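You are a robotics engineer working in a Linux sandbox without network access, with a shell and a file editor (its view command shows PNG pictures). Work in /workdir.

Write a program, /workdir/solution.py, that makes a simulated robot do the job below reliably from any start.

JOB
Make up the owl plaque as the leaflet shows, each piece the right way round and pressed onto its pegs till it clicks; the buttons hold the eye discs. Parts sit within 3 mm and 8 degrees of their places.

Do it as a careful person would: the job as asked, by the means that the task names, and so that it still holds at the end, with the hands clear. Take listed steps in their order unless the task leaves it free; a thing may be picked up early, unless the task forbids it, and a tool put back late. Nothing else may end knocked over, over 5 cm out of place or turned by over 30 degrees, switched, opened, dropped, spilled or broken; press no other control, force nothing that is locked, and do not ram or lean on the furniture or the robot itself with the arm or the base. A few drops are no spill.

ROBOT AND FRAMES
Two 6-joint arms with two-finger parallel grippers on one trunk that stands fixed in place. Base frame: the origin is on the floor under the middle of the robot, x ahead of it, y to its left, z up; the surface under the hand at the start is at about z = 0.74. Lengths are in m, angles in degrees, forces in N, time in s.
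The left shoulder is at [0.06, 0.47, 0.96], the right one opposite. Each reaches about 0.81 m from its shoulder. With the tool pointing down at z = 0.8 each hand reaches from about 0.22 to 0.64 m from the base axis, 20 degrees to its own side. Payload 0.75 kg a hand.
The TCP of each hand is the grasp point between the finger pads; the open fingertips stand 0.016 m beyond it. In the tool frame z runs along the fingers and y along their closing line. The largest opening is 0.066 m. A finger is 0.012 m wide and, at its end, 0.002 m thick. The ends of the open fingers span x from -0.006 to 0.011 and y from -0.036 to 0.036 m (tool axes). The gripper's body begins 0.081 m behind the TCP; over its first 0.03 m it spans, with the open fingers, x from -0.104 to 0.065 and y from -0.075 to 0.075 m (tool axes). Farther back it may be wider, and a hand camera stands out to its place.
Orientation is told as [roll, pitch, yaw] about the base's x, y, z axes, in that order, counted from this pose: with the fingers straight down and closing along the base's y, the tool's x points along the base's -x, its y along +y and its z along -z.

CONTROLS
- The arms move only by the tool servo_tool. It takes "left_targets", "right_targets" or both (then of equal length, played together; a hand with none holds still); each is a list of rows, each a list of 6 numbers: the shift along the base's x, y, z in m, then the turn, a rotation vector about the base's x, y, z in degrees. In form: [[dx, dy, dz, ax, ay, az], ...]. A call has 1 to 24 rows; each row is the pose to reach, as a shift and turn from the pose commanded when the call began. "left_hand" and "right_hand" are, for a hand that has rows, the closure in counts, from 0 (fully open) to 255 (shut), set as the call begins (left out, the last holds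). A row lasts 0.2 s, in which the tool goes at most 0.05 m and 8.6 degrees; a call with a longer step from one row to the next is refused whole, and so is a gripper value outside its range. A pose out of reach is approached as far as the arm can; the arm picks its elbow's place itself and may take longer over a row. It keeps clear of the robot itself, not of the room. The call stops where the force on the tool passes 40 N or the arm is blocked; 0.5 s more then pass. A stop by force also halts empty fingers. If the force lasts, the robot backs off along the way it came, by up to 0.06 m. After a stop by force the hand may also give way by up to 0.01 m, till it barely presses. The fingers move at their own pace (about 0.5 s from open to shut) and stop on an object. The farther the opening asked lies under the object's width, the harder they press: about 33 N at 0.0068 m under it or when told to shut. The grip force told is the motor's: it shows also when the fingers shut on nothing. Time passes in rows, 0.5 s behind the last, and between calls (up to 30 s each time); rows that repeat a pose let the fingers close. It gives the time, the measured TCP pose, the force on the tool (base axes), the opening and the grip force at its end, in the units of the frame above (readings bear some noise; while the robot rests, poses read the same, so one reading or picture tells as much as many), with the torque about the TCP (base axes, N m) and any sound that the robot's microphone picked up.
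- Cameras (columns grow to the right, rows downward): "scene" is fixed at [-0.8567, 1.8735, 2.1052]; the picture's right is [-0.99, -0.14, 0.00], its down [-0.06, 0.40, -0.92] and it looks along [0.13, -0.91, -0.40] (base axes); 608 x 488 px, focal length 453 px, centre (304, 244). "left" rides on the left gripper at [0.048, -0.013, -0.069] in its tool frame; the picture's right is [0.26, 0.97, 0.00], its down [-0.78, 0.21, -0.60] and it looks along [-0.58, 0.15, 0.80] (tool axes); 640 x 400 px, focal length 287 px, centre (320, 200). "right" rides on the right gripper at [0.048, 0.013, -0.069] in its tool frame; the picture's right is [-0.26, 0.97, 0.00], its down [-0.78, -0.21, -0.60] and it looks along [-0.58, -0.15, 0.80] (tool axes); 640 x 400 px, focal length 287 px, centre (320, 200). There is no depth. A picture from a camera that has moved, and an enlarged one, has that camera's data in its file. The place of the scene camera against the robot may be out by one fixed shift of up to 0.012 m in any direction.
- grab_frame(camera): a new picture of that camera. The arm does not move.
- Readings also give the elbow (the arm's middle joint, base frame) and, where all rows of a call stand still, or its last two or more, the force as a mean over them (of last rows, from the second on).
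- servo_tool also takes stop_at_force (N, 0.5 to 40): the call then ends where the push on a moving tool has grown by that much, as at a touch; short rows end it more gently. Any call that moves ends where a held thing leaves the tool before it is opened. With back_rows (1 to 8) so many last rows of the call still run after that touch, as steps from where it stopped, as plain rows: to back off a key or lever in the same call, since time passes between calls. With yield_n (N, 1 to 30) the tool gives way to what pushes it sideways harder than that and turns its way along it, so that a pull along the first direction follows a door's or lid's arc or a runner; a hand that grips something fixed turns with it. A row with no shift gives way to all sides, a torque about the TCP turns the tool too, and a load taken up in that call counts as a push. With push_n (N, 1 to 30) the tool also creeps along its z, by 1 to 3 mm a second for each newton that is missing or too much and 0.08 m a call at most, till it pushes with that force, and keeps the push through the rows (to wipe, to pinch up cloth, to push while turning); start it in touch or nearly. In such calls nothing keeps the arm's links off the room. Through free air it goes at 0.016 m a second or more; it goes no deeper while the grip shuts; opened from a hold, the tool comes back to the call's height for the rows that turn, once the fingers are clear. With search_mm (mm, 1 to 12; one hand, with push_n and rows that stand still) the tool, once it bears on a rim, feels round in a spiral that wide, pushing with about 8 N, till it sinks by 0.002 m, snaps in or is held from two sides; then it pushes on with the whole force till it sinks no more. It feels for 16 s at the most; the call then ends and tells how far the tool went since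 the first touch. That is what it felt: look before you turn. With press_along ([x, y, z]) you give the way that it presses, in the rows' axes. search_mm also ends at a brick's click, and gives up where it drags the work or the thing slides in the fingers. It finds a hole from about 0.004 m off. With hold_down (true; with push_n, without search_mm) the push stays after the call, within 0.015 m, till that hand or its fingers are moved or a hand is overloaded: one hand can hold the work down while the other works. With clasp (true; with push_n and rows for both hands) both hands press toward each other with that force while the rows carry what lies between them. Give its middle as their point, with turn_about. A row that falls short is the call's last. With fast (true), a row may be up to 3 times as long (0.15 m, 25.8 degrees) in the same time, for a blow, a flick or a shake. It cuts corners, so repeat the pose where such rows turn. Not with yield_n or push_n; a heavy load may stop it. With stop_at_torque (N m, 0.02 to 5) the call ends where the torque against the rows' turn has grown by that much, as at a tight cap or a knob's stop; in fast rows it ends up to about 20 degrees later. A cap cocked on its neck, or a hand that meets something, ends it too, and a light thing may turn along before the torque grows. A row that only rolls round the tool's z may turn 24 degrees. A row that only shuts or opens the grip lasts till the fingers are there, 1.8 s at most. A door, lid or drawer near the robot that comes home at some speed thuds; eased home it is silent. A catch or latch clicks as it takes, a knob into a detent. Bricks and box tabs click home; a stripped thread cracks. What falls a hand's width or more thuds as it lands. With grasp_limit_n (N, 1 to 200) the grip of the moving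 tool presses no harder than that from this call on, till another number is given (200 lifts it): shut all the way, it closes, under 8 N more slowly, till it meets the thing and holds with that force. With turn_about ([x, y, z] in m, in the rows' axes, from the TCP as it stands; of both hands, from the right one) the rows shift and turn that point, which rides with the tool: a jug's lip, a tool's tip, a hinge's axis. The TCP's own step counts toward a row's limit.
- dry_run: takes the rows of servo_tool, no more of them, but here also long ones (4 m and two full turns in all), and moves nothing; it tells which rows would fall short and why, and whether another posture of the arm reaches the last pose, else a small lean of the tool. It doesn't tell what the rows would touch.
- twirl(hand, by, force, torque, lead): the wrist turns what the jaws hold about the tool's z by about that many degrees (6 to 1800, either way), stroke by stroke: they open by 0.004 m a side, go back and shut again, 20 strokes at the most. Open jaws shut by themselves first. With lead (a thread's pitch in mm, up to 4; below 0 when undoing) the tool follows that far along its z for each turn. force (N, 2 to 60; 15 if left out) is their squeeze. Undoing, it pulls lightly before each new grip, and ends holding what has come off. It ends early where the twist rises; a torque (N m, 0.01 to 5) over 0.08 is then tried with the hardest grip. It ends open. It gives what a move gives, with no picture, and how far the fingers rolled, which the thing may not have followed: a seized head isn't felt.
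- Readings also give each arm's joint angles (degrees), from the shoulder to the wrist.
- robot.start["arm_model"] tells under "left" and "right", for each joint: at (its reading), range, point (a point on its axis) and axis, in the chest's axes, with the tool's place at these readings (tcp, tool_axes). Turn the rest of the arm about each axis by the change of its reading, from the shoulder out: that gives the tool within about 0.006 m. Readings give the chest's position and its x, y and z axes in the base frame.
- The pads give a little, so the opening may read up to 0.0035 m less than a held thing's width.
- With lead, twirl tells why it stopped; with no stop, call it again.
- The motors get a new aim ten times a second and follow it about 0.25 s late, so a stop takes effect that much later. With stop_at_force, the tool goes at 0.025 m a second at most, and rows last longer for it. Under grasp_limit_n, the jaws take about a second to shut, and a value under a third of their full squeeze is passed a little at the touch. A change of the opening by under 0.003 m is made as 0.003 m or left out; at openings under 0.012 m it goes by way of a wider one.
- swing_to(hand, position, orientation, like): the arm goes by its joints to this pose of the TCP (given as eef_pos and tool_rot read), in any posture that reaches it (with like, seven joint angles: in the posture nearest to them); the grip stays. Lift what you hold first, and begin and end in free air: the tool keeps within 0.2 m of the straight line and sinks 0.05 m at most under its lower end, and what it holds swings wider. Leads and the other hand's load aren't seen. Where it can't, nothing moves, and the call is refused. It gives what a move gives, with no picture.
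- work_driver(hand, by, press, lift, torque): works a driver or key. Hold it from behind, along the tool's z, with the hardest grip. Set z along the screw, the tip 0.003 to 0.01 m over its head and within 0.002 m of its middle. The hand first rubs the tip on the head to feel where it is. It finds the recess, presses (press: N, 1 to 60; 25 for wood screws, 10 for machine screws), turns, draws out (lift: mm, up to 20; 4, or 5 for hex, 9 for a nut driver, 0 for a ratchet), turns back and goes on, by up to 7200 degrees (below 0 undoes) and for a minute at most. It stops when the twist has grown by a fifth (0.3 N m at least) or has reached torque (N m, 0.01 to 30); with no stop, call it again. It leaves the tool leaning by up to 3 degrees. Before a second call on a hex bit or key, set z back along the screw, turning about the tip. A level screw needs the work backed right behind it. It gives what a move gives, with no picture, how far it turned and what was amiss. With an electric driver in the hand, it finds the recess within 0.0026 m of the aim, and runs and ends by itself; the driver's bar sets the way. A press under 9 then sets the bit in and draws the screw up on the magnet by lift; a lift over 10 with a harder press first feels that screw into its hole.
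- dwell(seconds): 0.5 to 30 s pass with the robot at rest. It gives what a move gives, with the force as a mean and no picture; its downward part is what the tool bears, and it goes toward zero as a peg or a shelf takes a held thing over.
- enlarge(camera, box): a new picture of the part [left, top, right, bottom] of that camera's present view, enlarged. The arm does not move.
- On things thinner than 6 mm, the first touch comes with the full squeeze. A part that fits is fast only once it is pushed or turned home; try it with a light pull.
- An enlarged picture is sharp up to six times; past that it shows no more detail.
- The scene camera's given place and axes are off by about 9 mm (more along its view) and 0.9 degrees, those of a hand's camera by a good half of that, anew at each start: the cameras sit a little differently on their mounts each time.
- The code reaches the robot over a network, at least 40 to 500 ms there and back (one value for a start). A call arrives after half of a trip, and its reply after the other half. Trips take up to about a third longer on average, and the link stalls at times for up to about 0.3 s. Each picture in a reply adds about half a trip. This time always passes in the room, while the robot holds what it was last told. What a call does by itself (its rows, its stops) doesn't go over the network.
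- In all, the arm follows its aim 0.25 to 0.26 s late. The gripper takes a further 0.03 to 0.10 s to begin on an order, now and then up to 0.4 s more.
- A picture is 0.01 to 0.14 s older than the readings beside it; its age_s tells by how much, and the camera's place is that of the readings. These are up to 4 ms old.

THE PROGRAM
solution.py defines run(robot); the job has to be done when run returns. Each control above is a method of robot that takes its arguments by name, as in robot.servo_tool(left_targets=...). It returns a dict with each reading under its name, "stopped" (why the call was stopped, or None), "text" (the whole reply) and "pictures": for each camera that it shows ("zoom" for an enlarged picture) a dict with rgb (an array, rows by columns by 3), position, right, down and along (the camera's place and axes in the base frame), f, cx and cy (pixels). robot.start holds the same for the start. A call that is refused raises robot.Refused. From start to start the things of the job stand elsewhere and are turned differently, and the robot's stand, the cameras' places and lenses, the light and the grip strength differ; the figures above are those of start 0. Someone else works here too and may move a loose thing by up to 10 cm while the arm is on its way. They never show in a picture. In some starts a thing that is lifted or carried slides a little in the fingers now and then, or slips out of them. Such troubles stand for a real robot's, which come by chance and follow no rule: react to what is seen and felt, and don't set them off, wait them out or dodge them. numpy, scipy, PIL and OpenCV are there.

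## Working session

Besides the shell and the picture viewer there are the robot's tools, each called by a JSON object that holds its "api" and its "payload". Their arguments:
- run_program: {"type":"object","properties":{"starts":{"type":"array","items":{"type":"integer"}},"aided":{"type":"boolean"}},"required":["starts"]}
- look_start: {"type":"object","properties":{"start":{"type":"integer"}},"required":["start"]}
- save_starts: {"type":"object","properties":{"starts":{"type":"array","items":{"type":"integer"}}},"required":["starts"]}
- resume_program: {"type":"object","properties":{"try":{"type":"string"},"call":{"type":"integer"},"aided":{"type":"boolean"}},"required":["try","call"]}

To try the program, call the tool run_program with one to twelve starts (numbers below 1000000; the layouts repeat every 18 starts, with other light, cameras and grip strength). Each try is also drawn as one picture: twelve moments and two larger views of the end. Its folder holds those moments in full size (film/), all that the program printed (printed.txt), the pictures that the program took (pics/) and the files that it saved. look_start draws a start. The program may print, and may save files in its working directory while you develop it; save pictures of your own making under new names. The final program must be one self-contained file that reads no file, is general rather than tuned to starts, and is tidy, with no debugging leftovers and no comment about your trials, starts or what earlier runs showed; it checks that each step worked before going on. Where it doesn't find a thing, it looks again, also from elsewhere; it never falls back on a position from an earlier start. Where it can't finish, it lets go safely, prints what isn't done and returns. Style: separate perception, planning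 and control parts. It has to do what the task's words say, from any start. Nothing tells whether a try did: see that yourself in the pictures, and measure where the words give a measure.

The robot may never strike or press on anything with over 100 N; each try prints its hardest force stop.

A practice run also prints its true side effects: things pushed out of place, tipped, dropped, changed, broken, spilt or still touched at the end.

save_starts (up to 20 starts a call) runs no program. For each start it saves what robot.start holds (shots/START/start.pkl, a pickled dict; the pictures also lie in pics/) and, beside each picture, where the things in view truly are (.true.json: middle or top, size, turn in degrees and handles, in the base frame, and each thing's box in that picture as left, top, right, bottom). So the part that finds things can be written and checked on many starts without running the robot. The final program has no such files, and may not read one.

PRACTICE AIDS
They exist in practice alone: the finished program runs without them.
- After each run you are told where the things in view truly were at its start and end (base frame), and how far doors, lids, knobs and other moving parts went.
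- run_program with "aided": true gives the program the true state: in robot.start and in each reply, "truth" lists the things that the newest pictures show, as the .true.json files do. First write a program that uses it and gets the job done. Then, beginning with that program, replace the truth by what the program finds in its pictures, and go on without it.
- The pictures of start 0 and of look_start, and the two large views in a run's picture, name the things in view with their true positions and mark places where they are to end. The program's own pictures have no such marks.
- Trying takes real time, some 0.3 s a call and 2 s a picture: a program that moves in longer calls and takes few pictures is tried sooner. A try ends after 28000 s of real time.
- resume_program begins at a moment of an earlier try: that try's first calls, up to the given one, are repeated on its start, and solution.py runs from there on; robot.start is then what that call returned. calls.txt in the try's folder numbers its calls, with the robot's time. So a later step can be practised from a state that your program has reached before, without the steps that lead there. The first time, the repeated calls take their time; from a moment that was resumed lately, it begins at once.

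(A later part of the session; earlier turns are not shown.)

```bash
cd /workdir; cat dev/src/25_finding.py dev/src/35_scene.py; cat dev/x5.py; cat dev/brief.sh
```

```text
LEAST_SEEN = 0.02


def convincing(found, seen=0.3):
    return bool(found is not None and found.seen >= seen and found.agreement >= 0.6)


def merit(found):
    return found.agreement * min(found.seen + 0.3, 1)


def lying_spread(shape, lean):
    """How freely a lying part is fitted; `lean` holds the doubts about its height and two tilts."""
    return np.r_[0.02, 0.02, lean, 1e-4 if shape.round else 0.3]


def find_all(view, shape, centre, half_size, lean, count=4):
    """The well-fitting poses of a shape that lies on the mat near `centre`, the best first."""
    reach = 12 * MM if shape is BOARD else 5 * MM
    fits = [fit([view], shape.seen_from, pose, lying_spread(shape, lean), reach)
            for pose in search(view, shape, centre, half_size, TABLE_Z, count)]
    return sorted(filter(convincing, fits), key=merit, reverse=True)


def track(view, shape, pose, lean, half_size):
    """The shape where it is expected, a little way off if it has been pushed, or else within `half_size`."""
    def settled(shifts):
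        fits = [fit([view], shape.seen_from, pose @ flat(x, y, 0, 0), lying_spread(shape, lean)) for x, y in shifts]
        return [found for found in fits if convincing(found, LEAST_SEEN)]

    fits = settled([(0, 0)])
    for more in (lambda: settled(oval(0, 4, 4, 6)), lambda: find_all(view, shape, pose[:2, 3], half_size, lean)):
        if not any(found.agreement > 0.8 for found in fits):
            fits += more()
    return max(fits, key=lambda found: found.agreement + 0.05 * (found is fits[0]), default=None)


def find_propped(views, shape, centre, half_size):
    """Poses of a piece that may lie at any height and tilt, fitted to several views at once, the best first."""
    starts = [pose for view in views for z in (0, 10 * MM, 20 * MM)
              for pose in search(view, shape, centre, half_size, TABLE_Z + z)]
    spread = [0.02, 0.02, 0.02, 0.4, 0.4, 1e-4 if shape.round else 0.4]
    fits = [fit(views, shape.seen_from, pose, spread, 8 * MM) for pose in starts]
    return sorted(filter(convincing, fits), key=merit, reverse=True)


def find_fingers(view, opening):
    outline = finger_contour(opening)
    starts = [(0, 0, 0), (6, 0, 0), (-6, 0, 0), (0, 6, 0), (0, -6, 0)]
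    return max((fit([view], lambda eye: outline, view.tool @ frame(np.array(start) * MM),
                    [6 * MM] * 3 + [0.5 * DEG] * 3, 8 * MM, view.tool) for start in starts), key=merit)


def find_leaflet(views):
    """The pose of the middle of the leaflet's foot, with x pointing away from the robot, or None."""
    cell, band = 4 * MM, 0.02
    grid = grid_around((0.6, 0), (0.3, 0.7), cell)
    paper, mat = (np.clip(sum(np.maximum(view.from_above(colour, grid, TABLE_Z), 0) for view in views), 0, 1)
                  for colour in (PAPER, MAT))
    window = grid_around((0, 0), (20.5 * cell, 64.5 * cell), cell) + cell / 2
    best = 0.25, None
    for yaw in np.arange(-20, 20.1, 1.5) * DEG:
        ahead, aside = np.moveaxis(window @ flat(0, 0, yaw)[:2, :2], -1, 0)
        within = np.abs(aside) < LEAFLET_SIZE[1] / 2
        sheet = within & (ahead > 0) & (ahead < band)
        around = (np.abs(aside) < LEAFLET_SIZE[1] / 2 + band) & (np.abs(ahead) < band) & ~sheet
        weights = np.float32(sheet / sheet.sum() - around / around.sum()) / 4
        score = cv2.filter2D(paper - mat, -1, weights, borderType=cv2.BORDER_CONSTANT)
        if score.max() > best[0]:
            best = score.max(), flat(*grid[np.unravel_index(score.argmax(), score.shape)], yaw)
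    return best[1]


# ======================================================================================
# The scene
# ======================================================================================

def hulls_of(things):
    return [apply(pose, shape.corners) for shape, pose in things]


def footprint(shape):
    return at_height(resample(shape.outline, 6 * MM)[0], 0)


def room_among(points, things):
    """Each point's distance from the nearest of the things."""
    room = np.full(points.shape[:-1], 0.05)
    for shape, pose in things:
        local = apply(inverse(pose), points)
        near = np.linalg.norm(local[..., :2], axis=-1) < shape.radius + 0.05
        room[near] = np.minimum(room[near], shape.room(local[near]))
    return room


def levelled(pose):
    return flat(*pose[:2, 3], yaw_of(pose))


def is_propped(pose):
    """Whether a piece lies on something else than the mat."""
    return pose[2, 3] > TABLE_Z + 2 * MM or tilt_of(pose) > 4 * DEG


class Scene:
    """Where the leaflet, the board and the pieces are, and which places have been filled."""
    MIDDLE, HALF_SIZE, CELL = (0.44, 0.0), (0.30, 0.56), 5 * MM
    GRID = grid_around(MIDDLE, HALF_SIZE, CELL)

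    def __init__(self, calibration):
        self.calibration = calibration
        self.leaflet = None
        self.board_found = False
        self.loose, self.filled = [], []
        self.bare_mat = np.zeros(self.GRID.shape[:2], bool)
        # The piece in the fingers, in the tool's axes, and its pose there since it was grasped or last slid.
        self.held = self.grasp = None

    @property
    def board(self):
        return self.calibration.thing("board")

    def seated(self):
        return [Thing(place.shape, self.board @ place.pose) for place in self.filled]

    def others(self, piece):
        return [thing for thing in self.loose if thing is not piece]

    def obstacles(self, piece=None):
        pegs = [Thing(shape, self.board @ pose) for shape, pose in PEGS]
        return [Thing(BOARD, self.board)] + pegs + self.seated() + self.others(piece)

    def missing(self, shape):
        """How many pieces of a shape are neither on the plaque nor known to lie anywhere."""
        return sum(place.shape is shape for place in PLACES) - sum(
            thing.shape is shape for thing in self.loose + self.filled)

    def on_bare_mat(self, points):
        cells = np.int32(np.round((points[..., :2] - self.GRID[0, 0]) / self.CELL))
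        column, row = np.moveaxis(np.clip(cells, 0, np.array(self.bare_mat.shape[::-1]) - 1), -1, 0)
        return self.bare_mat[row, column]

    def _without_leaflet(self, view):
        if self.leaflet is None:
            return view.refresh()
        depth, width, height = LEAFLET_SIZE
        corners = [(x, y, z) for x, z in ((0, 0), (depth / 3, height / 3)) for y in (-width / 2, width / 2)]
        return view.without([apply(self.leaflet, corners)], margin=0)

    def see_board(self, view):
        """Look for the board, where it was or anywhere else, and calibrate on it."""
        clear = view.without(hulls_of([Thing(self.held.shape, view.tool @ self.held.pose)] if self.held else []))
        if self.board_found:
            lean = self.calibration.lean(clear, self.board)
            found = track(clear.without(hulls_of(self.seated())), BOARD, self.board, lean, 0.12)
        else:
            lean = self.calibration.lean(clear, flat(*self.MIDDLE, 0))
            found = next(iter(find_all(clear, BOARD, self.MIDDLE, self.HALF_SIZE, lean)), None)
        if not convincing(found, LEAST_SEEN if self.board_found else 0.35):
            return False
        if not self.board_found:
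            self.calibration.restart("board", levelled(found.pose))
        self.calibration.see_thing(clear, "board", found)
        self.board_found = True
        view.refresh()
        return True

    def see_piece(self, view, piece):
        """Bring a loose piece up to date from this view and return it; one that is gone is forgotten."""
        self.loose = self.others(piece)
        clear = view.without(hulls_of(self.loose), margin=0)
        lean = self.calibration.lean(clear, piece.pose)
        if is_propped(piece.pose):
            found = fit([clear], piece.shape.seen_from, piece.pose,
                        lying_spread(piece.shape, lean + [0.5 * MM, 2 * DEG, 2 * DEG]))
        else:
            found = track(clear.without(hulls_of(self.seated()), margin=0), piece.shape, piece.pose, lean, 0.12)
        if not convincing(found) or any(other.shape is piece.shape and distance(other.pose, found.pose) < 12 * MM
                                        for other in self.loose):
            return None
        self.calibration.see_thing(clear, "piece", found)
        view.refresh()
        self.loose.append(Thing(piece.shape, self.calibration.thing("piece")))
        return self.loose[-1]

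    def take(self, piece, pose_in_tool):
        self.loose = self.others(piece)
        self.held, self.grasp = Thing(piece.shape, pose_in_tool), pose_in_tool

    def see_held(self, view):
        """Bring the held piece's pose up to date; between the pads it may have slid or swung."""
        shape, tool = self.held.shape, view.refresh().tool

        def settle(pose, spread, reach):
            found = fit([view], lambda eye: shape.seen_from(eye, lifted=True), tool @ pose,
                        np.r_[spread, 1e-4 if shape.round else 3 * DEG], reach)
            return found._replace(pose=inverse(tool) @ found.pose)

        firm = settle(self.grasp, [MM, MM, 0.3 * MM, DEG, DEG], 3 * MM)
        slides = [frame(FINGERTIP + (x, 0, z), (0, swing, 0)) @ frame(-FINGERTIP) for x, z, swing in (
            (0, 0, 0), (5 * MM, 0, 0), (-5 * MM, 0, 0), (0, 4 * MM, 0), (0, 0, 10 * DEG), (0, 0, -10 * DEG))]
        slid = max((settle(slide @ self.grasp, [5 * MM, 0.5 * MM, 3 * MM, DEG, 10 * DEG], 5 * MM)
                    for slide in slides), key=lambda found: found.agreement)
        found = slid if slid.agreement > firm.agreement + 0.1 else firm
        if found.agreement < 0.45:
            return False
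        self.held = Thing(shape, found.pose)
        if found is slid:
            self.grasp = found.pose
        return True

    def see_seated(self, view, place):
        """Whether the view shows a piece at its place on the board."""
        seat = self.board @ place.pose
        clear = view.without(hulls_of(thing for thing in self.seated() if thing.shape is not DISC), margin=0)
        found = fit([clear], place.shape.seen_from, seat, lying_spread(place.shape, [2 * MM, 2 * DEG, 2 * DEG]))
        step = step_between(seat, found.pose)
        return convincing(found) and np.linalg.norm(step[:2]) < 3 * MM and step[2] < 4 * MM and abs(step[5]) < 7 * DEG

    def take_stock(self, views):
        """Note the bare mat, and add the missing pieces that lie on it, each from the view that shows it best."""
        sightings = []
        for view in views:
            clear = self._without_leaflet(view.without(hulls_of(self.seated() + self.loose), margin=0))
            self.bare_mat |= clear.from_above(MAT, self.GRID, TABLE_Z) > 0
            lean = self.calibration.lean(clear, flat(*self.MIDDLE, 0))
            for shape in filter(self.missing, PIECES):
                for found in find_all(clear, shape, self.MIDDLE, self.HALF_SIZE, lean, self.missing(shape) + 2):
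                    sightings.append((merit(found), Thing(shape, levelled(found.pose))))
        for _, thing in sorted(sightings, key=lambda sighting: -sighting[0]):
            room = room_among(apply(thing.pose, footprint(thing.shape)), self.obstacles())
            if self.missing(thing.shape) and room.min() > 2 * MM:
                self.loose.append(thing)

    def find_fallen(self, views, shape, centre):
        """Add a missing piece that lies on or against other things near `centre`."""
        known = [thing for thing in self.loose + self.seated() if thing.shape is shape]
        for found in find_propped([self._without_leaflet(view) for view in views], shape, centre, 0.12):
            if self.missing(shape) and all(distance(found.pose, thing.pose) > 8 * MM for thing in known):
                self.loose.append(Thing(shape, found.pose if is_propped(found.pose) else levelled(found.pose)))
                return


def run(robot): _main(robot, lambda r: Job(r).run())
#!/bin/bash
for d in $(for r in "$@"; do ls -d /workdir/runs/0$r*; done); do echo "##### $d"; grep -E "MOVE|Trying|Giving|Not done|made up|THREADED|None  tipz|seated.*False|fallen|SLID|full push|Error|While|snap|slid|board False.*tipz [0-5]?[0-9]\.|sink to ([6-9]|[1-9][0-9])\." $d/printed.txt | awk '/sink to/{printf "x"; next} /heard/{printf "(snap)"; next} {print substr($0,1,170)}'; done
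```

```bash
cd /workdir; wc runs/029_start15/printed.txt; cut -c1-220 runs/029_start15/printed.txt | head -120
```

```text
   95  1917 11303 runs/029_start15/printed.txt
[4] board False (0.0000 0.0000 0.7400 yaw 0.0 tilt 0.0)  tipz 238.4
[6] board False (0.0000 0.0000 0.7400 yaw 0.0 tilt 0.0)  tipz 221.1
[8] board True (0.3084 -0.1554 0.7400 yaw 9.5 tilt 0.0) seen 0.54 agr 0.98 tipz 261.7
[11] board True (0.2997 -0.1584 0.7400 yaw 8.4 tilt 0.0) seen 0.41 agr 0.99 tipz 237.3
[13] board False (0.2997 -0.1584 0.7400 yaw 8.4 tilt 0.0)  tipz 218.5
[15] board True (0.2971 -0.1583 0.7400 yaw 7.9 tilt 0.0) seen 0.77 agr 0.98 tipz 261.2
[17] board True (0.2978 -0.1584 0.7400 yaw 8.0 tilt 0.0) seen 0.66 agr 0.99 tipz 145.8
[20] board True (0.2974 -0.1584 0.7400 yaw 8.0 tilt 0.0) seen 0.62 agr 0.97 tipz 83.9
[23] board True (0.2460 -0.1630 0.7400 yaw 8.8 tilt 0.0) seen 0.61 agr 0.80 tipz 101.2
[25] board True (0.2454 -0.1629 0.7400 yaw 8.7 tilt 0.0) seen 0.40 agr 0.97 tipz 64.6
[29] board True (0.2465 -0.1632 0.7400 yaw 8.3 tilt 0.0) seen 0.50 agr 0.64 tipz 68.6
[29] stock [('wing', '(0.2911 0.0389 0.7400 yaw 11.1 tilt 0.0)'), ('eye disc', '(0.3008 0.1361 0.7400 yaw -0.0 tilt 0.0)'), ('eye disc', '(0.3755 -0.3290 0.7400 yaw 0.0 tilt 0.0)'), ('beak', '(0.5667 0.0842 0.7400 yaw -1
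[32] grip 0.02 -> 0.0202 0.0
[35] board True (0.2457 -0.1630 0.7400 yaw 8.3 tilt 0.0) seen 0.42 agr 0.73 tipz 53.2
[37] board True (0.2459 -0.1628 0.7400 yaw 8.3 tilt 0.0) seen 0.36 agr 0.72 tipz 25.3
[41] grip 0 -> 0.0052 31.7
[43] grip 0.0192 -> 0.0192 0.0
[47] board True (0.3350 -0.1616 0.7400 yaw 8.1 tilt 0.0) seen 0.51 agr 0.99 tipz 143.8
[50] board True (0.3353 -0.1610 0.7400 yaw 8.1 tilt 0.0) seen 0.52 agr 0.98 tipz 84.8
[53] board True (0.3356 -0.1606 0.7400 yaw 8.1 tilt 0.0) seen 0.53 agr 0.97 tipz 100.7
[55] board True (0.3355 -0.1608 0.7400 yaw 8.2 tilt 0.0) seen 0.40 agr 0.98 tipz 63.4
[55] SLID BOARD 0.09 0.0896059804355368
[55] === MOVE perch right tilt 32 rock 9.0 cost 6.17  clock None
[57] grip 0.03 -> 0.03 0.0
[58] piece perch (0.2373 -0.3567 0.7400 yaw -105.0 tilt 0.0) seen 1.00 agr 0.75 tipz 53.1
[60] piece perch (0.2372 -0.3566 0.7400 yaw -105.0 tilt 0.0) seen 0.95 agr 0.82 tipz 20.7
[62] piece perch (0.2370 -0.3569 0.7400 yaw -105.0 tilt 0.0) seen 0.91 agr 0.86 tipz 7.0
[63] grip 0 -> 0.015 32.2
  [65] servo_tool stopped=stopped in row 14 (right hand): the held thing left the tool; the commanded pose is now the measured one ['stopped in row 14 (right hand): the held thing left the tool; the commanded pose is now
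Trying again: the right arm was stopped: stopped in row 14 (right hand): the held thing left the tool; the commanded pose is now the measured one.
[68] grip 0.066 -> 0.066 0.1
[70] board True (0.3343 -0.1620 0.7400 yaw 8.2 tilt 0.0) seen 1.00 agr 0.98 tipz 142.9
[72] board True (0.3344 -0.1618 0.7400 yaw 8.1 tilt 0.0) seen 0.15 agr 0.99 tipz 77.3
  [73] servo_tool stopped=None ["right hand out of reach, approached as far as the arm can: row 3 (row 3: the arm would meet the robot's body; short by 0.002 m and 5.0 degrees)"]
Trying again: the right arm was stopped: out of reach.
[74] grip 0.073 -> 0.066 0.1
[77] grip 0.066 -> 0.066 0.0
[79] board True (0.3345 -0.1621 0.7400 yaw 8.2 tilt 0.0) seen 1.00 agr 0.95 tipz 141.9
[81] board True (0.3345 -0.1616 0.7400 yaw 8.1 tilt 0.0) seen 0.15 agr 1.00 tipz 77.8
[83] board True (0.3345 -0.1616 0.7400 yaw 8.2 tilt 0.0) seen 0.59 agr 0.98 tipz 62.2
[83] stock [('wing', '(0.2911 0.0389 0.7400 yaw 11.1 tilt 0.0)'), ('eye disc', '(0.3008 0.1361 0.7400 yaw -0.0 tilt 0.0)'), ('eye disc', '(0.3755 -0.3290 0.7400 yaw 0.0 tilt 0.0)'), ('beak', '(0.5667 0.0842 0.7400 yaw -1
[83] fallen [('wing', '(0.2911 0.0389 0.7400 yaw 11.1 tilt 0.0)'), ('eye disc', '(0.3008 0.1361 0.7400 yaw -0.0 tilt 0.0)'), ('eye disc', '(0.3755 -0.3290 0.7400 yaw 0.0 tilt 0.0)'), ('beak', '(0.5667 0.0842 0.7400 yaw -
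[86] board False (0.3345 -0.1616 0.7400 yaw 8.2 tilt 0.0)  tipz 239.3
[88] board False (0.3345 -0.1616 0.7400 yaw 8.2 tilt 0.0)  tipz 220.3
[90] board True (0.3341 -0.1607 0.7400 yaw 8.3 tilt 0.0) seen 0.49 agr 0.99 tipz 264.8
[90] stock [('wing', '(0.2911 0.0389 0.7400 yaw 11.1 tilt 0.0)'), ('eye disc', '(0.3008 0.1361 0.7400 yaw -0.0 tilt 0.0)'), ('eye disc', '(0.3755 -0.3290 0.7400 yaw 0.0 tilt 0.0)'), ('beak', '(0.5667 0.0842 0.7400 yaw -1
[93] board True (0.3341 -0.1608 0.7400 yaw 8.3 tilt 0.0) seen 0.61 agr 0.99 tipz 240.4
[95] board True (0.3342 -0.1608 0.7400 yaw 8.3 tilt 0.0) seen 0.08 agr 1.00 tipz 220.2
[97] board True (0.3343 -0.1604 0.7400 yaw 8.3 tilt 0.0) seen 1.00 agr 0.96 tipz 263.5
[97] stock [('wing', '(0.2911 0.0389 0.7400 yaw 11.1 tilt 0.0)'), ('eye disc', '(0.3008 0.1361 0.7400 yaw -0.0 tilt 0.0)'), ('eye disc', '(0.3755 -0.3290 0.7400 yaw 0.0 tilt 0.0)'), ('beak', '(0.5667 0.0842 0.7400 yaw -1
[100] board False (0.3343 -0.1604 0.7400 yaw 8.3 tilt 0.0)  tipz 193.8
[102] board False (0.3343 -0.1604 0.7400 yaw 8.3 tilt 0.0)  tipz 162.0
[104] board False (0.3343 -0.1604 0.7400 yaw 8.3 tilt 0.0)  tipz 159.6
[106] board True (0.3348 -0.1609 0.7400 yaw 8.2 tilt 0.0) seen 0.08 agr 0.96 tipz 178.5
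[106] stock [('wing', '(0.2911 0.0389 0.7400 yaw 11.1 tilt 0.0)'), ('eye disc', '(0.3008 0.1361 0.7400 yaw -0.0 tilt 0.0)'), ('eye disc', '(0.3755 -0.3290 0.7400 yaw 0.0 tilt 0.0)'), ('beak', '(0.5667 0.0842 0.7400 yaw -
[109] board True (0.3348 -0.1610 0.7400 yaw 8.2 tilt 0.0) seen 0.11 agr 0.98 tipz 195.3
[111] board True (0.3348 -0.1611 0.7400 yaw 8.2 tilt 0.0) seen 0.10 agr 1.00 tipz 160.5
[113] board True (0.3349 -0.1610 0.7400 yaw 8.2 tilt 0.0) seen 0.59 agr 0.99 tipz 161.7
[115] board True (0.3349 -0.1610 0.7400 yaw 8.2 tilt 0.0) seen 0.95 agr 0.97 tipz 177.9
[115] stock [('wing', '(0.2911 0.0389 0.7400 yaw 11.1 tilt 0.0)'), ('eye disc', '(0.3008 0.1361 0.7400 yaw -0.0 tilt 0.0)'), ('eye disc', '(0.3755 -0.3290 0.7400 yaw 0.0 tilt 0.0)'), ('beak', '(0.5667 0.0842 0.7400 yaw -
[116] grip 0.066 -> 0.066 0.0
[118] board True (0.3349 -0.1610 0.7400 yaw 8.2 tilt 0.0) seen 0.67 agr 0.99 tipz 145.0
[121] board True (0.3350 -0.1610 0.7400 yaw 8.2 tilt 0.0) seen 0.60 agr 0.97 tipz 81.9
[124] board True (0.3351 -0.1609 0.7400 yaw 8.2 tilt 0.0) seen 0.59 agr 0.97 tipz 101.5
[126] board True (0.3351 -0.1609 0.7400 yaw 8.2 tilt 0.0) seen 0.60 agr 0.99 tipz 63.7
[126] stock [('wing', '(0.2911 0.0389 0.7400 yaw 11.1 tilt 0.0)'), ('eye disc', '(0.3008 0.1361 0.7400 yaw -0.0 tilt 0.0)'), ('eye disc', '(0.3755 -0.3290 0.7400 yaw 0.0 tilt 0.0)'), ('beak', '(0.5667 0.0842 0.7400 yaw -
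[126] fallen [('wing', '(0.2911 0.0389 0.7400 yaw 11.1 tilt 0.0)'), ('eye disc', '(0.3008 0.1361 0.7400 yaw -0.0 tilt 0.0)'), ('eye disc', '(0.3755 -0.3290 0.7400 yaw 0.0 tilt 0.0)'), ('beak', '(0.5667 0.0842 0.7400 yaw 
Trying again: no loose perch was found.
[127] grip 0.073 -> 0.066 0.1
[130] grip 0.066 -> 0.066 0.1
[132] board True (0.3346 -0.1614 0.7400 yaw 8.2 tilt 0.0) seen 1.00 agr 0.98 tipz 144.9
[134] board True (0.3345 -0.1613 0.7400 yaw 8.2 tilt 0.0) seen 0.14 agr 0.98 tipz 77.5
  [135] servo_tool stopped=None ["right hand out of reach, approached as far as the arm can: row 2 (row 2: the arm would meet the robot's body; short by 0.004 m and 7.0 degrees)"]
Trying again: the right arm was stopped: out of reach.
[136] grip 0.073 -> 0.066 0.1
[139] grip 0.066 -> 0.066 0.0
[141] board True (0.3346 -0.1614 0.7400 yaw 8.3 tilt 0.0) seen 1.00 agr 0.99 tipz 145.3
[143] board True (0.3346 -0.1613 0.7400 yaw 8.2 tilt 0.0) seen 0.15 agr 0.99 tipz 77.3
  [144] servo_tool stopped=None ["right hand out of reach, approached as far as the arm can: row 3 (row 3: the arm would meet the robot's body; short by 0.003 m and 5.0 degrees)"]
Trying again: the right arm was stopped: out of reach.
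[145] grip 0.073 -> 0.066 0.1
[148] grip 0.066 -> 0.066 0.1
[150] board True (0.3347 -0.1611 0.7400 yaw 8.3 tilt 0.0) seen 1.00 agr 0.98 tipz 143.5
[152] board True (0.3347 -0.1609 0.7400 yaw 8.2 tilt 0.0) seen 0.15 agr 0.99 tipz 77.8
  [153] servo_tool stopped=None ["right hand out of reach, approached as far as the arm can: row 3 (row 3: the arm would meet the robot's body; short by 0.002 m and 3.0 degrees)"]
Trying again: the right arm was stopped: out of reach.
[154] grip 0.073 -> 0.066 0.1
[157] grip 0.066 -> 0.066 0.0
[159] board True (0.3344 -0.1613 0.7400 yaw 8.3 tilt 0.0) seen 0.99 agr 0.98 tipz 143.6
[161] board True (0.3345 -0.1611 0.7400 yaw 8.2 tilt 0.0) seen 0.15 agr 0.99 tipz 77.7
  [162] servo_tool stopped=None ["right hand out of reach, approached as far as the arm can: row 3 (row 3: the arm would meet the robot's body; short by 0.003 m and 5.0 degrees)"]
Trying again: the right arm was stopped: out of reach.
Giving up: too many tries have failed.
[163] grip 0.073 -> 0.066 0.1
Not done: perch, belly, beak, wing, wing, eye disc, eye disc, eye button, eye button.
```

```bash
cd /workdir; ls runs/029_start15 runs/029_start15/film; sed -n 60,75p runs/029_start15/calls.txt | cut -c1-200; cat dev/show.py; cat dev/rp.py; cat dev/mk.sh; ls dev
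```

```text
runs/029_start15:
calls.txt
film
film.png
log.pkl
pics
printed.txt
solution.py
start.pkl

runs/029_start15/film:
00_0s.png
01_19s.png
02_37s.png
03_59s.png
04_97s.png
05_119s.png
06_143s.png
07_171s.png
08_209s.png
09_245s.png
10_289s.png
11_327s.png
60 140.0 s grab_frame
61 141.2 s servo_tool
62 141.5 s grab_frame
63 143.5 s servo_tool
64 145.0 s servo_tool
65 149.1 s servo_tool
66 150.0 s servo_tool
67 151.1 s swing_to
68 153.2 s servo_tool
69 156.0 s servo_tool
70 156.3 s grab_frame
71 160.5 s servo_tool
72 160.7 s grab_frame
73 162.3 s servo_tool
74 163.9 s servo_tool
75 164.8 s servo_tool
exec(open('/workdir/dev/rp.py').read())
run=sys.argv[1]; d,log,notes=load(run); ims=[]
want=[int(a) for a in sys.argv[2:] if a.isdigit()]
for n in want:
    p=next(iter(log[n-1][2]['pictures'].values())); im=rgbof(p)['rgb'].copy()
    if 'raw' not in sys.argv:
      for m,name,cam,f in notes:
        if m==n:
            pose,edges=f[0],Edges(*f[1]); loc=apply(inverse(cam)@pose,edges.points); px=np.array([p['cx'],p['cy']])+p['f']*loc[:,:2]/loc[:,2:]
            w=edges.weights/max(edges.weights.max(),1e-9)
            for q,a in zip(px,w): cv2.circle(im,tuple(int(v) for v in (q-.5)*16),14,(0,255,255) if a>.5 else (255,0,0),-1,cv2.LINE_AA,4)
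    if 'top' in sys.argv: im=im[:260]
    cv2.putText(im,str(n),(5,20),0,.7,(255,255,0),2); ims.append(im)
sheet(ims,2 if len(ims)>1 else 1)
exec(open('/workdir/dev/dv.py').read())
def load(run):
    d=glob.glob(f'/workdir/runs/0{run}' + ('' if 'start' in str(run) else '_*'))[0]; log,notes=pickle.load(open(d+'/log.pkl','rb'))
    files=sorted(f for f in glob.glob(d+'/pics/*.png') if not os.path.basename(f).startswith('000_'))
    k=0; out=[]
    for name,args,rep,pics in log:
        rep=dict(rep); rep['pictures']={}
        for c,p in pics.items():
            rep['pictures'][c]=dict(p,file=files[k]); k+=1
        out.append((name,args,rep))
    return d,out,notes
def rgbof(p): return dict(p,rgb=np.array(Image.open(p['file']).convert('RGB')))
class Replay:
    Refused=RuntimeError
    def __init__(s,run,start=None):
        s.d,s.log,s.notes=load(run); s.n=0
        s.start=pickle.load(open(s.d+'/start.pkl','rb')) if os.path.exists(s.d+'/start.pkl') else pickle.load(open(f'/workdir/shots/{s.d.split("start")[-1]}/start.pkl','rb'))
    def __getattr__(s,name):
        def call(**k):
            n,a,r=s.log[s.n]; assert n==name,(s.n,n,name); s.n+=1
            return dict(r,pictures={c:rgbof(p) for c,p in r['pictures'].items()})
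        return call
#!/bin/bash
cd /workdir; cat dev/src/*.py dev/probe.py "$@" > solution.py; python -c "import ast;ast.parse(open('solution.py').read())"
ba1.py
brief.sh
cal1.py
common.py
ctl0.py
dv.py
e1.py
e2.py
e3.py
e4.py
e5.py
ed.py
explib.py
fing.py
kin.py
layouts.py
leaf.py
mk.sh
outl.py
outl2.py
probe.py
resid.py
rp.py
show.py
src
src_ctx3
src_ctx5
src_run21
src_run22
src_run29
tr.py
x1.py
x2.py
x3.py
x4.py
x5.py
x6.py
x7.py
x8.py
x9.py
```

View /workdir/runs/029_start15/film.png

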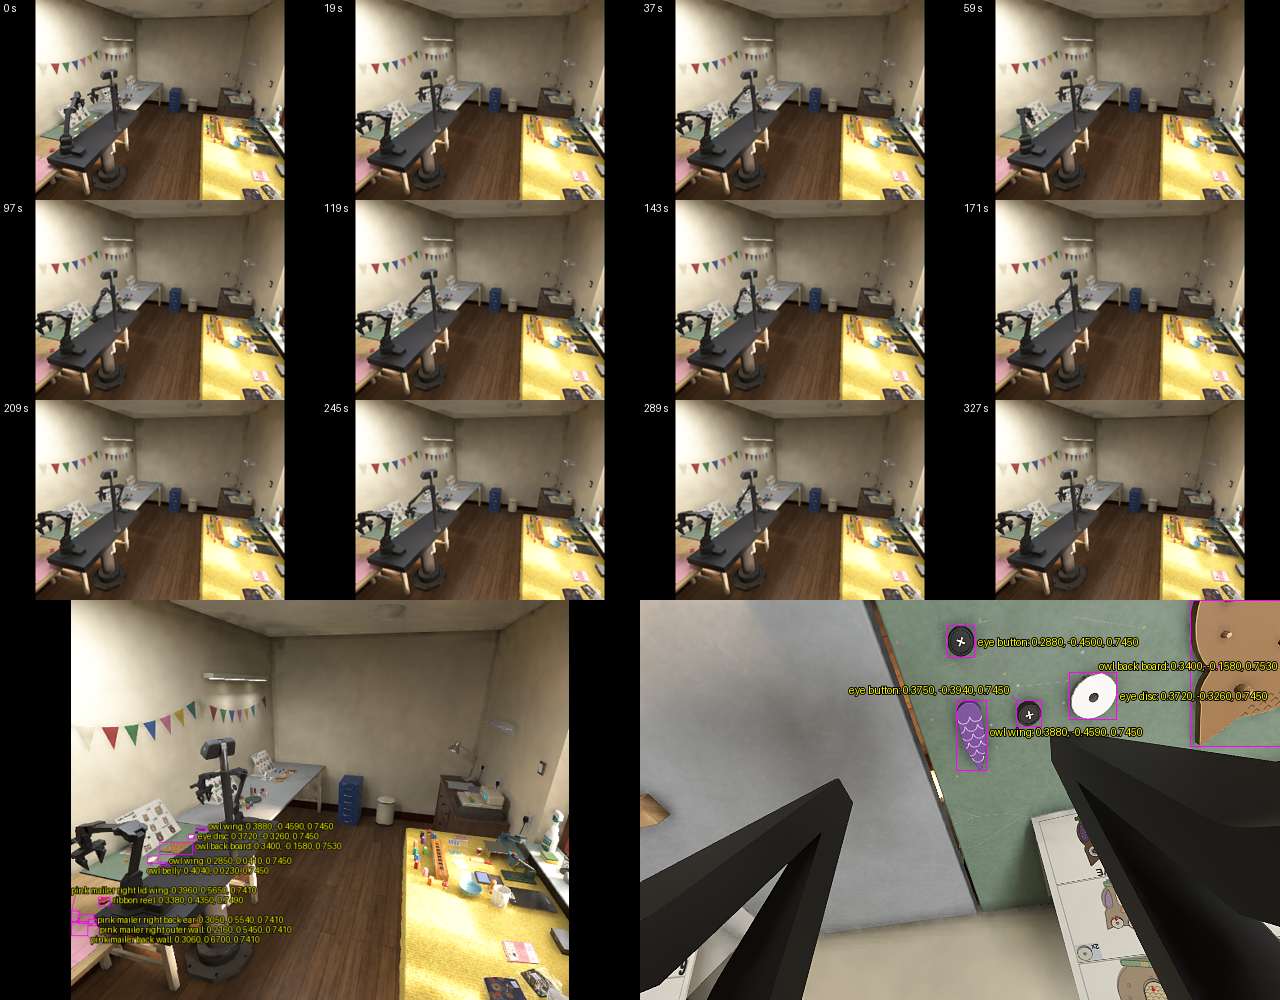

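```bash
cd /workdir; python dev/show.py 29_start15 62 70 72 97 115 126; cat dev/probe.py
```

```text
# ---------------- development instrumentation ----------------
import pickle as _pk, time as _time, traceback as _tb
np.set_printoptions(precision=2, suppress=True, linewidth=190)
_LOG = []; _NOTES = []
_UNIT = np.array([MM, MM, MM, DEG, DEG, DEG])
class _Robot:
    def __init__(s, robot): s._r = robot; s.start = robot.start; s.Refused = robot.Refused; s.n = 0; s.truth = {}
    def __getattr__(s, name):
        def call(**k):
            o = getattr(s._r, name)(**k); s.n += 1
            _LOG.append((name, k, {a: b for a, b in o.items() if a != 'pictures'}, {c: {a: b for a, b in p.items() if a != 'rgb'} for c, p in o.get('pictures', {}).items()}))
            known = ('clock', 'left_', 'right_', 'chest', 'left joints allow', 'right joints allow')
            extra = [l for l in o['text'].split('\n') if l.strip() and not l.startswith(known)]
            if name != 'grab_frame' and (o.get('stopped') or extra): print(f'  [{s.n}] {name} stopped={o.get("stopped")} {extra}')
            return o
        return call
def _say(*a): print(f'[{_R.n}]', *a)
def _wrap(cls, name, after):
    old = getattr(cls, name)
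    def new(*a, **k):
        r = old(*a, **k); after(r, *a, **k); return r
    setattr(cls, name, new)
def _fmt(T): return f'({T[0,3]:.4f} {T[1,3]:.4f} {T[2,3]:.4f} yaw {yaw_of(T)/DEG:.1f} tilt {tilt_of(T)/DEG:.1f})'
_last = {}
def _keep(r, cal, view, name, found): _last['fit'] = found; _NOTES.append((_R.n, name, view.camera.copy(), found))
_wrap(Calibration, 'see_thing', _keep)
_wrap(Scene, 'see_board', lambda r, s, v: _say('board', r, _fmt(s.board), f'seen {_last["fit"].seen:.2f} agr {_last["fit"].agreement:.2f}' if r else '', 'tipz %.1f' % ((apply(v.tool, FINGERTIP)[2] - TABLE_Z) / MM)))
_wrap(Scene, 'see_piece', lambda r, s, v, p: _say('piece', p.shape.name, r and _fmt(r.pose), f'seen {_last["fit"].seen:.2f} agr {_last["fit"].agreement:.2f}' if r else '', 'tipz %.1f' % ((apply(v.tool, FINGERTIP)[2] - TABLE_Z) / MM)))
_wrap(Scene, 'see_held', lambda r, s, v: _say('held', r, step_between(_last['grasp'], s.held.pose) / _UNIT, 'slid' if s.grasp is s.held.pose else ''))
_wrap(Scene, 'take', lambda r, s, p, g: _last.update(grasp=g))
_wrap(Scene, 'see_seated', lambda r, s, v, p: _say('seated', p.shape.name, r))
_wrap(Scene, 'take_stock', lambda r, s, v: _say('stock', [(t.shape.name, _fmt(t.pose)) for t in s.loose], 'leaflet', None if s.leaflet is None else _fmt(s.leaflet)))
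_wrap(Scene, 'find_fallen', lambda r, s, *a: _say('fallen', [(t.shape.name, _fmt(t.pose)) for t in s.loose]))
_wrap(Planner, 'next_transfer', lambda m, p, places: _say('=== MOVE', m.piece.shape.name, m.grip.side, 'tilt %.0f' % (m.grip.tilt / DEG), 'rock %.1f' % (tilt_of(m.grip.rocked) / DEG), 'cost %.2f' % m.cost, 'RELAY ' + _fmt(m.goal) if m.place is None else '', 'clock', _LOG[-1][2].get('clock')))
_wrap(Job, 'steer', lambda r, j, tool, *a, **k: _V and _say('steer left', gap_to(j.hand.tool, tool) / _UNIT, 'droop', j.hand.droop / DEG))
_wrap(Job, 'go', lambda r, j, tool, *a, **k: _V and _say('go left', gap_to(j.hand.tool, tool) / _UNIT, 'droop', j.hand.droop / DEG))
_wrap(Job, 'sink', lambda r, j, tool, start, **k: _say('sink to %.1f' % (r / MM), 'off', gap_to(j.hand.tool, tool) / _UNIT, 'F', np.array(_LOG[-1][2][j.hand.side + '_contact_force'])))
_wrap(Hand, 'bear_down', lambda r, h, p, f: _say('bear', f, 'moved', gap_to(h.calibration.tool(h.side, p), h.tool) / _UNIT, 'F', np.array(_LOG[-1][2][h.side + '_contact_force'])))
_wrap(Hand, 'grip', lambda r, h, o: _say('grip', round(o, 4), '->', h.opening, _LOG[-1][2][h.side + '_gripper_force']))
def _after_thread(r, j, move):
    _say('THREADED', move.place.shape.name, 'bias', gap_to(move.goal, inverse(j.scene.board) @ j.hand.tool @ j.scene.held.pose) / _UNIT)
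_wrap(Job, 'slide_board', lambda r, j, s: _say('SLID BOARD', s, j.board_drawn))
_wrap(Job, 'thread', _after_thread)
_V = False
def _main(robot, body):
    global _R
    _R = _Robot(robot); _pk.dump(robot.start, open('start.pkl', 'wb'))
    try: body(_R)
    except Exception: print(_tb.format_exc())
    _pk.dump((_LOG, [(n, a, c, tuple(f._replace(edges=tuple(f.edges)))) for n, a, c, f in _NOTES]), open('log.pkl', 'wb'))
class _Hybrid:
    """Replays the first n calls of a logged run, then goes live."""
    def __init__(s, robot, run, n):
        import glob
        from PIL import Image
        s.live, s.N, s.k, s.Refused = robot, n, 0, robot.Refused
        d = glob.glob(f'/workdir/runs/0{run}' + ('' if 'start' in str(run) else '_*'))[0]; s.log = _pk.load(open(d + '/log.pkl', 'rb'))[0]; s.start = _pk.load(open(d + '/start.pkl', 'rb'))
        s.files = iter(sorted(f for f in glob.glob(d + '/pics/*.png') if not f.split('/')[-1].startswith('000_'))); s.Image = Image
    def __getattr__(s, name):
        def call(**k):
            if s.k >= s.N: return getattr(s.live, name)(**k)
            n, a, r, pics = s.log[s.k]; assert n == name, (s.k, n, name); s.k += 1
            return dict(r, pictures={c: dict(p, rgb=np.array(s.Image.open(next(s.files)).convert('RGB'))) for c, p in pics.items()})
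        return call
def _truth(*names):
    o = next(l[2] for l in _LOG[::-1] if l[2].get('truth'))
    return [(t['name'][4:], t['centre'], t['yaw'], t['foot_top_z']) for t in o['truth'] if any(n in t['name'] for n in names)]
```

View /tmp/v/a.png

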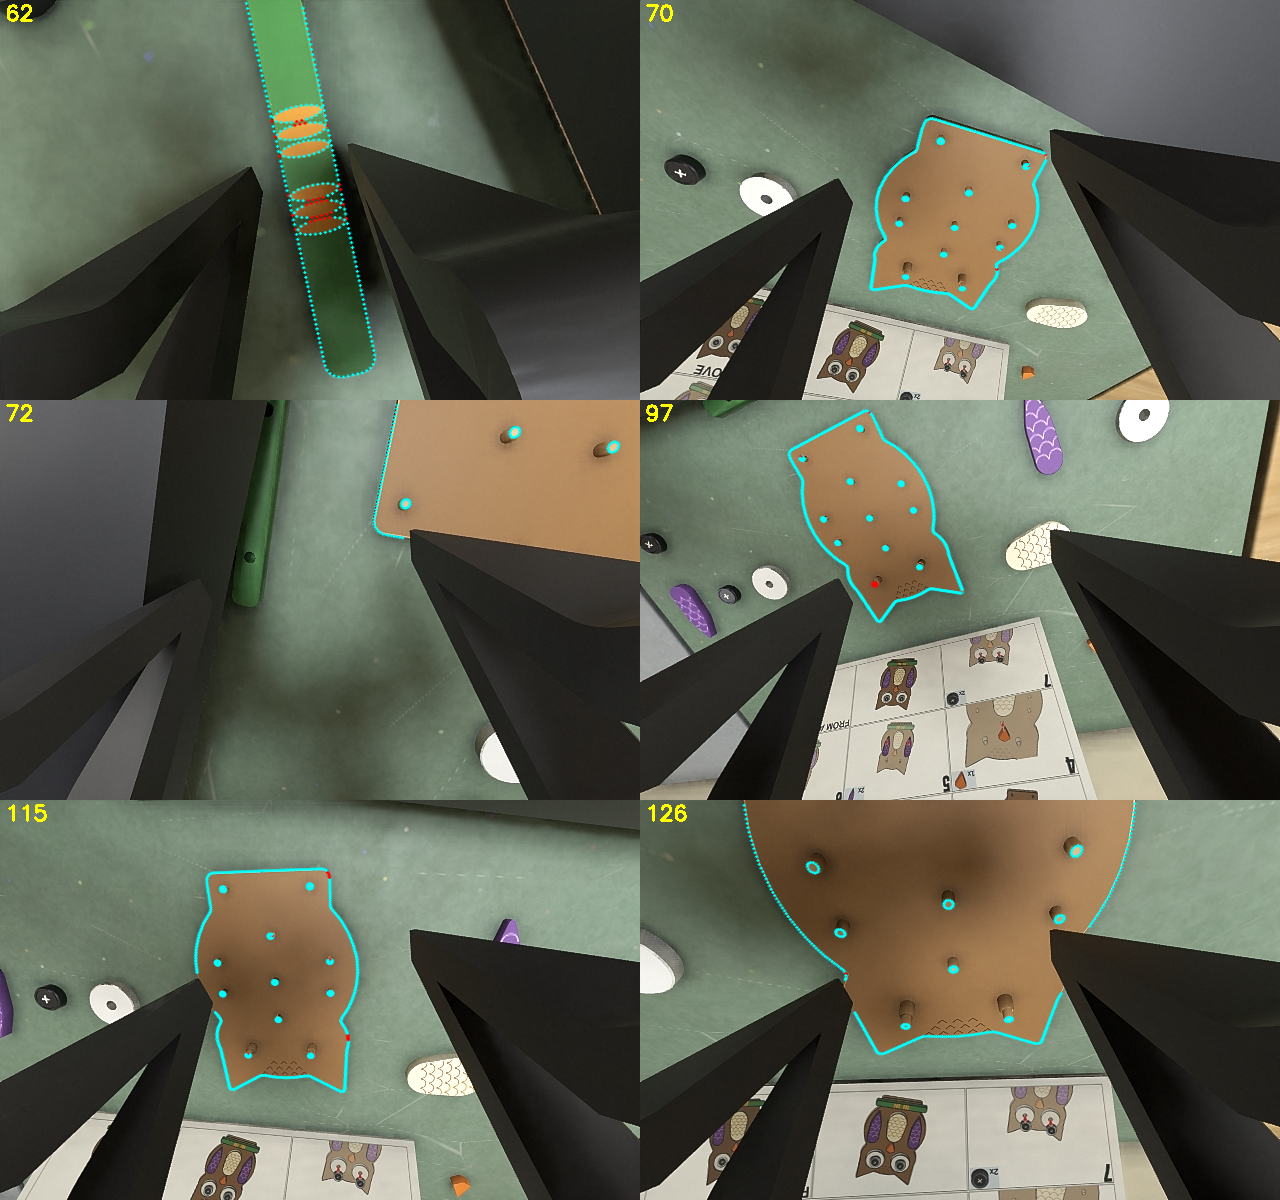

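```bash
cd /workdir; for d in runs/029_start*; do echo "### $d"; grep -E "Trying|Giving|Not done|fallen|SLID|full push|Error|While|slid$|None  tipz|seated.*False|RELAY" $d/printed.txt | cut -c1-150 | grep -v "^\[[0-9]*\] fallen" | head -14; done
```

```text
### runs/029_start0
[59] SLID BOARD 0.07 -0.022669196135851444
Trying again: neither arm can take the perch to its place.
[83] SLID BOARD 0.09266919613585145 0.07143853859518984
[96] held True [ 0.65  0.08  0.07 -1.29  0.53  0.19] slid
[147] SLID BOARD -0.07143853859518984 0.00436465141256015
[205] === MOVE beak left tilt 24 rock 0.0 cost 4.17 RELAY (0.2900 0.1400 0.7400 yaw -30.0 tilt 0.0) clock None
[233] held True [  1.29  -0.03   1.03  -4.5  -22.34  -0.06] slid
Trying again: the beak does not go onto its pegs.
### runs/029_start1
[39] === MOVE perch right tilt 8 rock 0.0 cost 2.37 RELAY (0.3200 0.0200 0.7400 yaw -150.0 tilt 0.0) clock None
[108] === MOVE belly right tilt 16 rock 0.0 cost 3.32 RELAY (0.3200 0.0200 0.7400 yaw -150.0 tilt 0.0) clock 187.3
[119] piece belly None  tipz 2.2
[131] === MOVE belly right tilt 24 rock 0.0 cost 3.75 RELAY (0.2900 0.0200 0.7400 yaw -60.0 tilt 0.0) clock None
Trying again: the beak does not sit in the fingers as it should.
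[221] held True [ -0.64  -2.11  -4.87   0.04 -16.06  -0.27] slid
[250] held True [  0.44  -0.22  -0.75  -4.36 -13.82   0.38] slid
[306] === MOVE wing right tilt 0 rock 0.0 cost 2.07 RELAY (0.2900 -0.0100 0.7400 yaw 60.0 tilt 0.0) clock 451.9
[454] === MOVE eye button right tilt 8 rock 0.0 cost 2.42 RELAY (0.2600 -0.0100 0.7400 yaw 0.0 tilt 0.0) clock 647.0
[459] === MOVE eye button right tilt 8 rock 0.0 cost 2.32 RELAY (0.2600 -0.0100 0.7400 yaw 0.0 tilt 0.0) clock 660.3
### runs/029_start10
[155] held True [ 2.36  1.54 -4.34  4.1  -1.68 -0.26] slid
[248] === MOVE wing left tilt 0 rock 10.5 cost 5.29 RELAY (0.2600 -0.0100 0.7400 yaw 30.0 tilt 0.0) clock 303.5
[340] === MOVE eye disc left tilt -8 rock 0.0 cost 2.25 RELAY (0.2900 -0.0100 0.7400 yaw -60.0 tilt 0.0) clock None
### runs/029_start11
[32] === MOVE perch right tilt 0 rock 0.0 cost 5.39 RELAY (0.2600 -0.1000 0.7400 yaw -90.0 tilt 0.0) clock None
[101] === MOVE belly left tilt 0 rock 0.0 cost 3.18 RELAY (0.2900 0.0800 0.7400 yaw -90.0 tilt 0.0) clock 170.2
[177] held True [ 1.02 -1.12  1.25 -0.43 -8.09 -1.25] slid
[272] held True [ 1.44 -0.7  -0.86 -0.72 -4.78 -1.53] slid
### runs/029_start14
[132] held True [ 1.2   0.54  1.37  4.06 15.52  0.94] slid
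[151] held True [ 1.78 -0.5  -0.64 -0.17 -2.27  0.05] slid
[173] seated beak False
Trying again: the beak is not at its place.
[201] held False [0. 0. 0. 0. 0. 0.] slid
Trying again: the beak does not sit in the fingers as it should.
[205] held True [  1.15   0.34   2.05  -4.29 -19.91  -5.39] slid
[282] === MOVE wing right tilt 24 rock 5.3 cost 6.54 RELAY (0.2900 -0.1900 0.7400 yaw -90.0 tilt 0.0) clock 381.1
[457] === MOVE eye button right tilt 0 rock 0.0 cost 2.34 RELAY (0.2900 -0.0400 0.7400 yaw 60.0 tilt 0.0) clock 599.3
[461] piece eye button None  tipz 51.0
[473] === MOVE eye button right tilt 0 rock 0.0 cost 2.57 RELAY (0.2900 -0.0400 0.7400 yaw 60.0 tilt 0.0) clock None
### runs/029_start15
[55] SLID BOARD 0.09 0.0896059804355368
Trying again: the right arm was stopped: stopped in row 14 (right hand): the held thing left the tool; the commanded pose is now the measured one.
Trying again: the right arm was stopped: out of reach.
Trying again: no loose perch was found.
Trying again: the right arm was stopped: out of reach.
Trying again: the right arm was stopped: out of reach.
Trying again: the right arm was stopped: out of reach.
Trying again: the right arm was stopped: out of reach.
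Giving up: too many tries have failed.
Not done: perch, belly, beak, wing, wing, eye disc, eye disc, eye button, eye button.
### runs/029_start2
[176] held False [0. 0. 0. 0. 0. 0.] slid
Trying again: the beak does not sit in the fingers as it should.
Trying again: the beak does not sit in the fingers as it should.
Trying again: the beak does not sit in the fingers as it should.
### runs/029_start5
[58] SLID BOARD 0.05 0.04848032423091603
[122] SLID BOARD -0.04848032423091603 0.0036348098172119814
[211] seated beak False
Trying again: the beak is not at its place.
[239] held True [-0.17  0.26 -1.59 -0.17  1.45 -1.68] slid
### runs/029_start6
[66] === MOVE belly left tilt 0 rock 0.0 cost 2.07 RELAY (0.2900 -0.0100 0.7400 yaw 90.0 tilt 0.0) clock 107.5
[71] === MOVE belly left tilt 8 rock 0.0 cost 2.90 RELAY (0.2900 -0.0100 0.7400 yaw 30.0 tilt 0.0) clock 118.8
[198] held True [ 6.19  1.27 -3.75  0.53 -5.41 -0.38] slid
[236] held True [ 6.38  0.83 -4.19 -3.67 -1.13 -0.64] slid
[260] held True [ 6.66  0.83 -4.39 -3.86  4.25  0.48] slid
[292] held True [ 2.36 -0.02 -0.2  -4.33 13.66  0.74] slid
[349] === MOVE wing left tilt 0 rock 0.0 cost 2.39 RELAY (0.2900 0.0200 0.7400 yaw 90.0 tilt 0.0) clock 382.9
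[494] === MOVE eye disc left tilt 16 rock 0.0 cost 4.33 RELAY (0.2900 0.0200 0.7400 yaw 30.0 tilt 0.0) clock None
[580] held True [-1.29 -0.39  1.35  0.48  6.71  0.01] slid
### runs/029_start7
[77] === MOVE belly left tilt 0 rock 0.0 cost 2.10 RELAY (0.2900 0.0200 0.7400 yaw 90.0 tilt 0.0) clock 126.6
Trying again: the left arm was stopped: stopped in row 5 (left hand): the held thing left the tool; the commanded pose is now the measured one.
[103] === MOVE belly left tilt 0 rock 0.0 cost 2.12 RELAY (0.2600 -0.0100 0.7400 yaw 0.0 tilt 0.0) clock None
[166] === MOVE beak left tilt 8 rock 0.0 cost 2.65 RELAY (0.2600 0.0200 0.7400 yaw 90.0 tilt 0.0) clock 243.9
[183] held True [-1.61 -0.31 -0.52  0.11  3.31 -0.96] slid
[272] === MOVE wing left tilt 0 rock 0.0 cost 2.04 RELAY (0.2900 -0.0100 0.7400 yaw 120.0 tilt 0.0) clock 371.1
[364] === MOVE eye disc left tilt -8 rock 0.0 cost 2.50 RELAY (0.2900 -0.0100 0.7400 yaw -60.0 tilt 0.0) clock None
### runs/029_start8
[340] held True [-0.2  -0.06 -0.02  0.81  4.69 -0.04] slid
[342] held True [ 0.63 -0.23 -0.32  0.91  0.57 -0.08] slid
### runs/029_start9
[65] SLID BOARD 0.03 0.028621622148752968
[347] piece eye button None  tipz 41.7
```

```bash
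cd /workdir; grep -l "held thing left" runs/*/printed.txt; grep -h "held thing left" runs/*/printed.txt | grep -v Trying | cut -c1-160
```

```text
runs/011_start3/printed.txt
runs/021_start3/printed.txt
runs/029_start15/printed.txt
runs/029_start7/printed.txt
  [103] servo_tool stopped=stopped in row 1 (left hand): the held thing left the tool; the commanded pose is now the measured one ['stopped in row 1 (left hand)
<run_path>.Trouble: the left arm was stopped: stopped in row 1 (left hand): the held thing left the tool; the commanded pose is now the measured one
  [108] servo_tool stopped=stopped in row 5 (left hand): the held thing left the tool; the commanded pose is now the measured one ['stopped in row 5 (left hand)
  [65] servo_tool stopped=stopped in row 14 (right hand): the held thing left the tool; the commanded pose is now the measured one ['stopped in row 14 (right ha
  [90] servo_tool stopped=stopped in row 5 (left hand): the held thing left the tool; the commanded pose is now the measured one ['stopped in row 5 (left hand):
```

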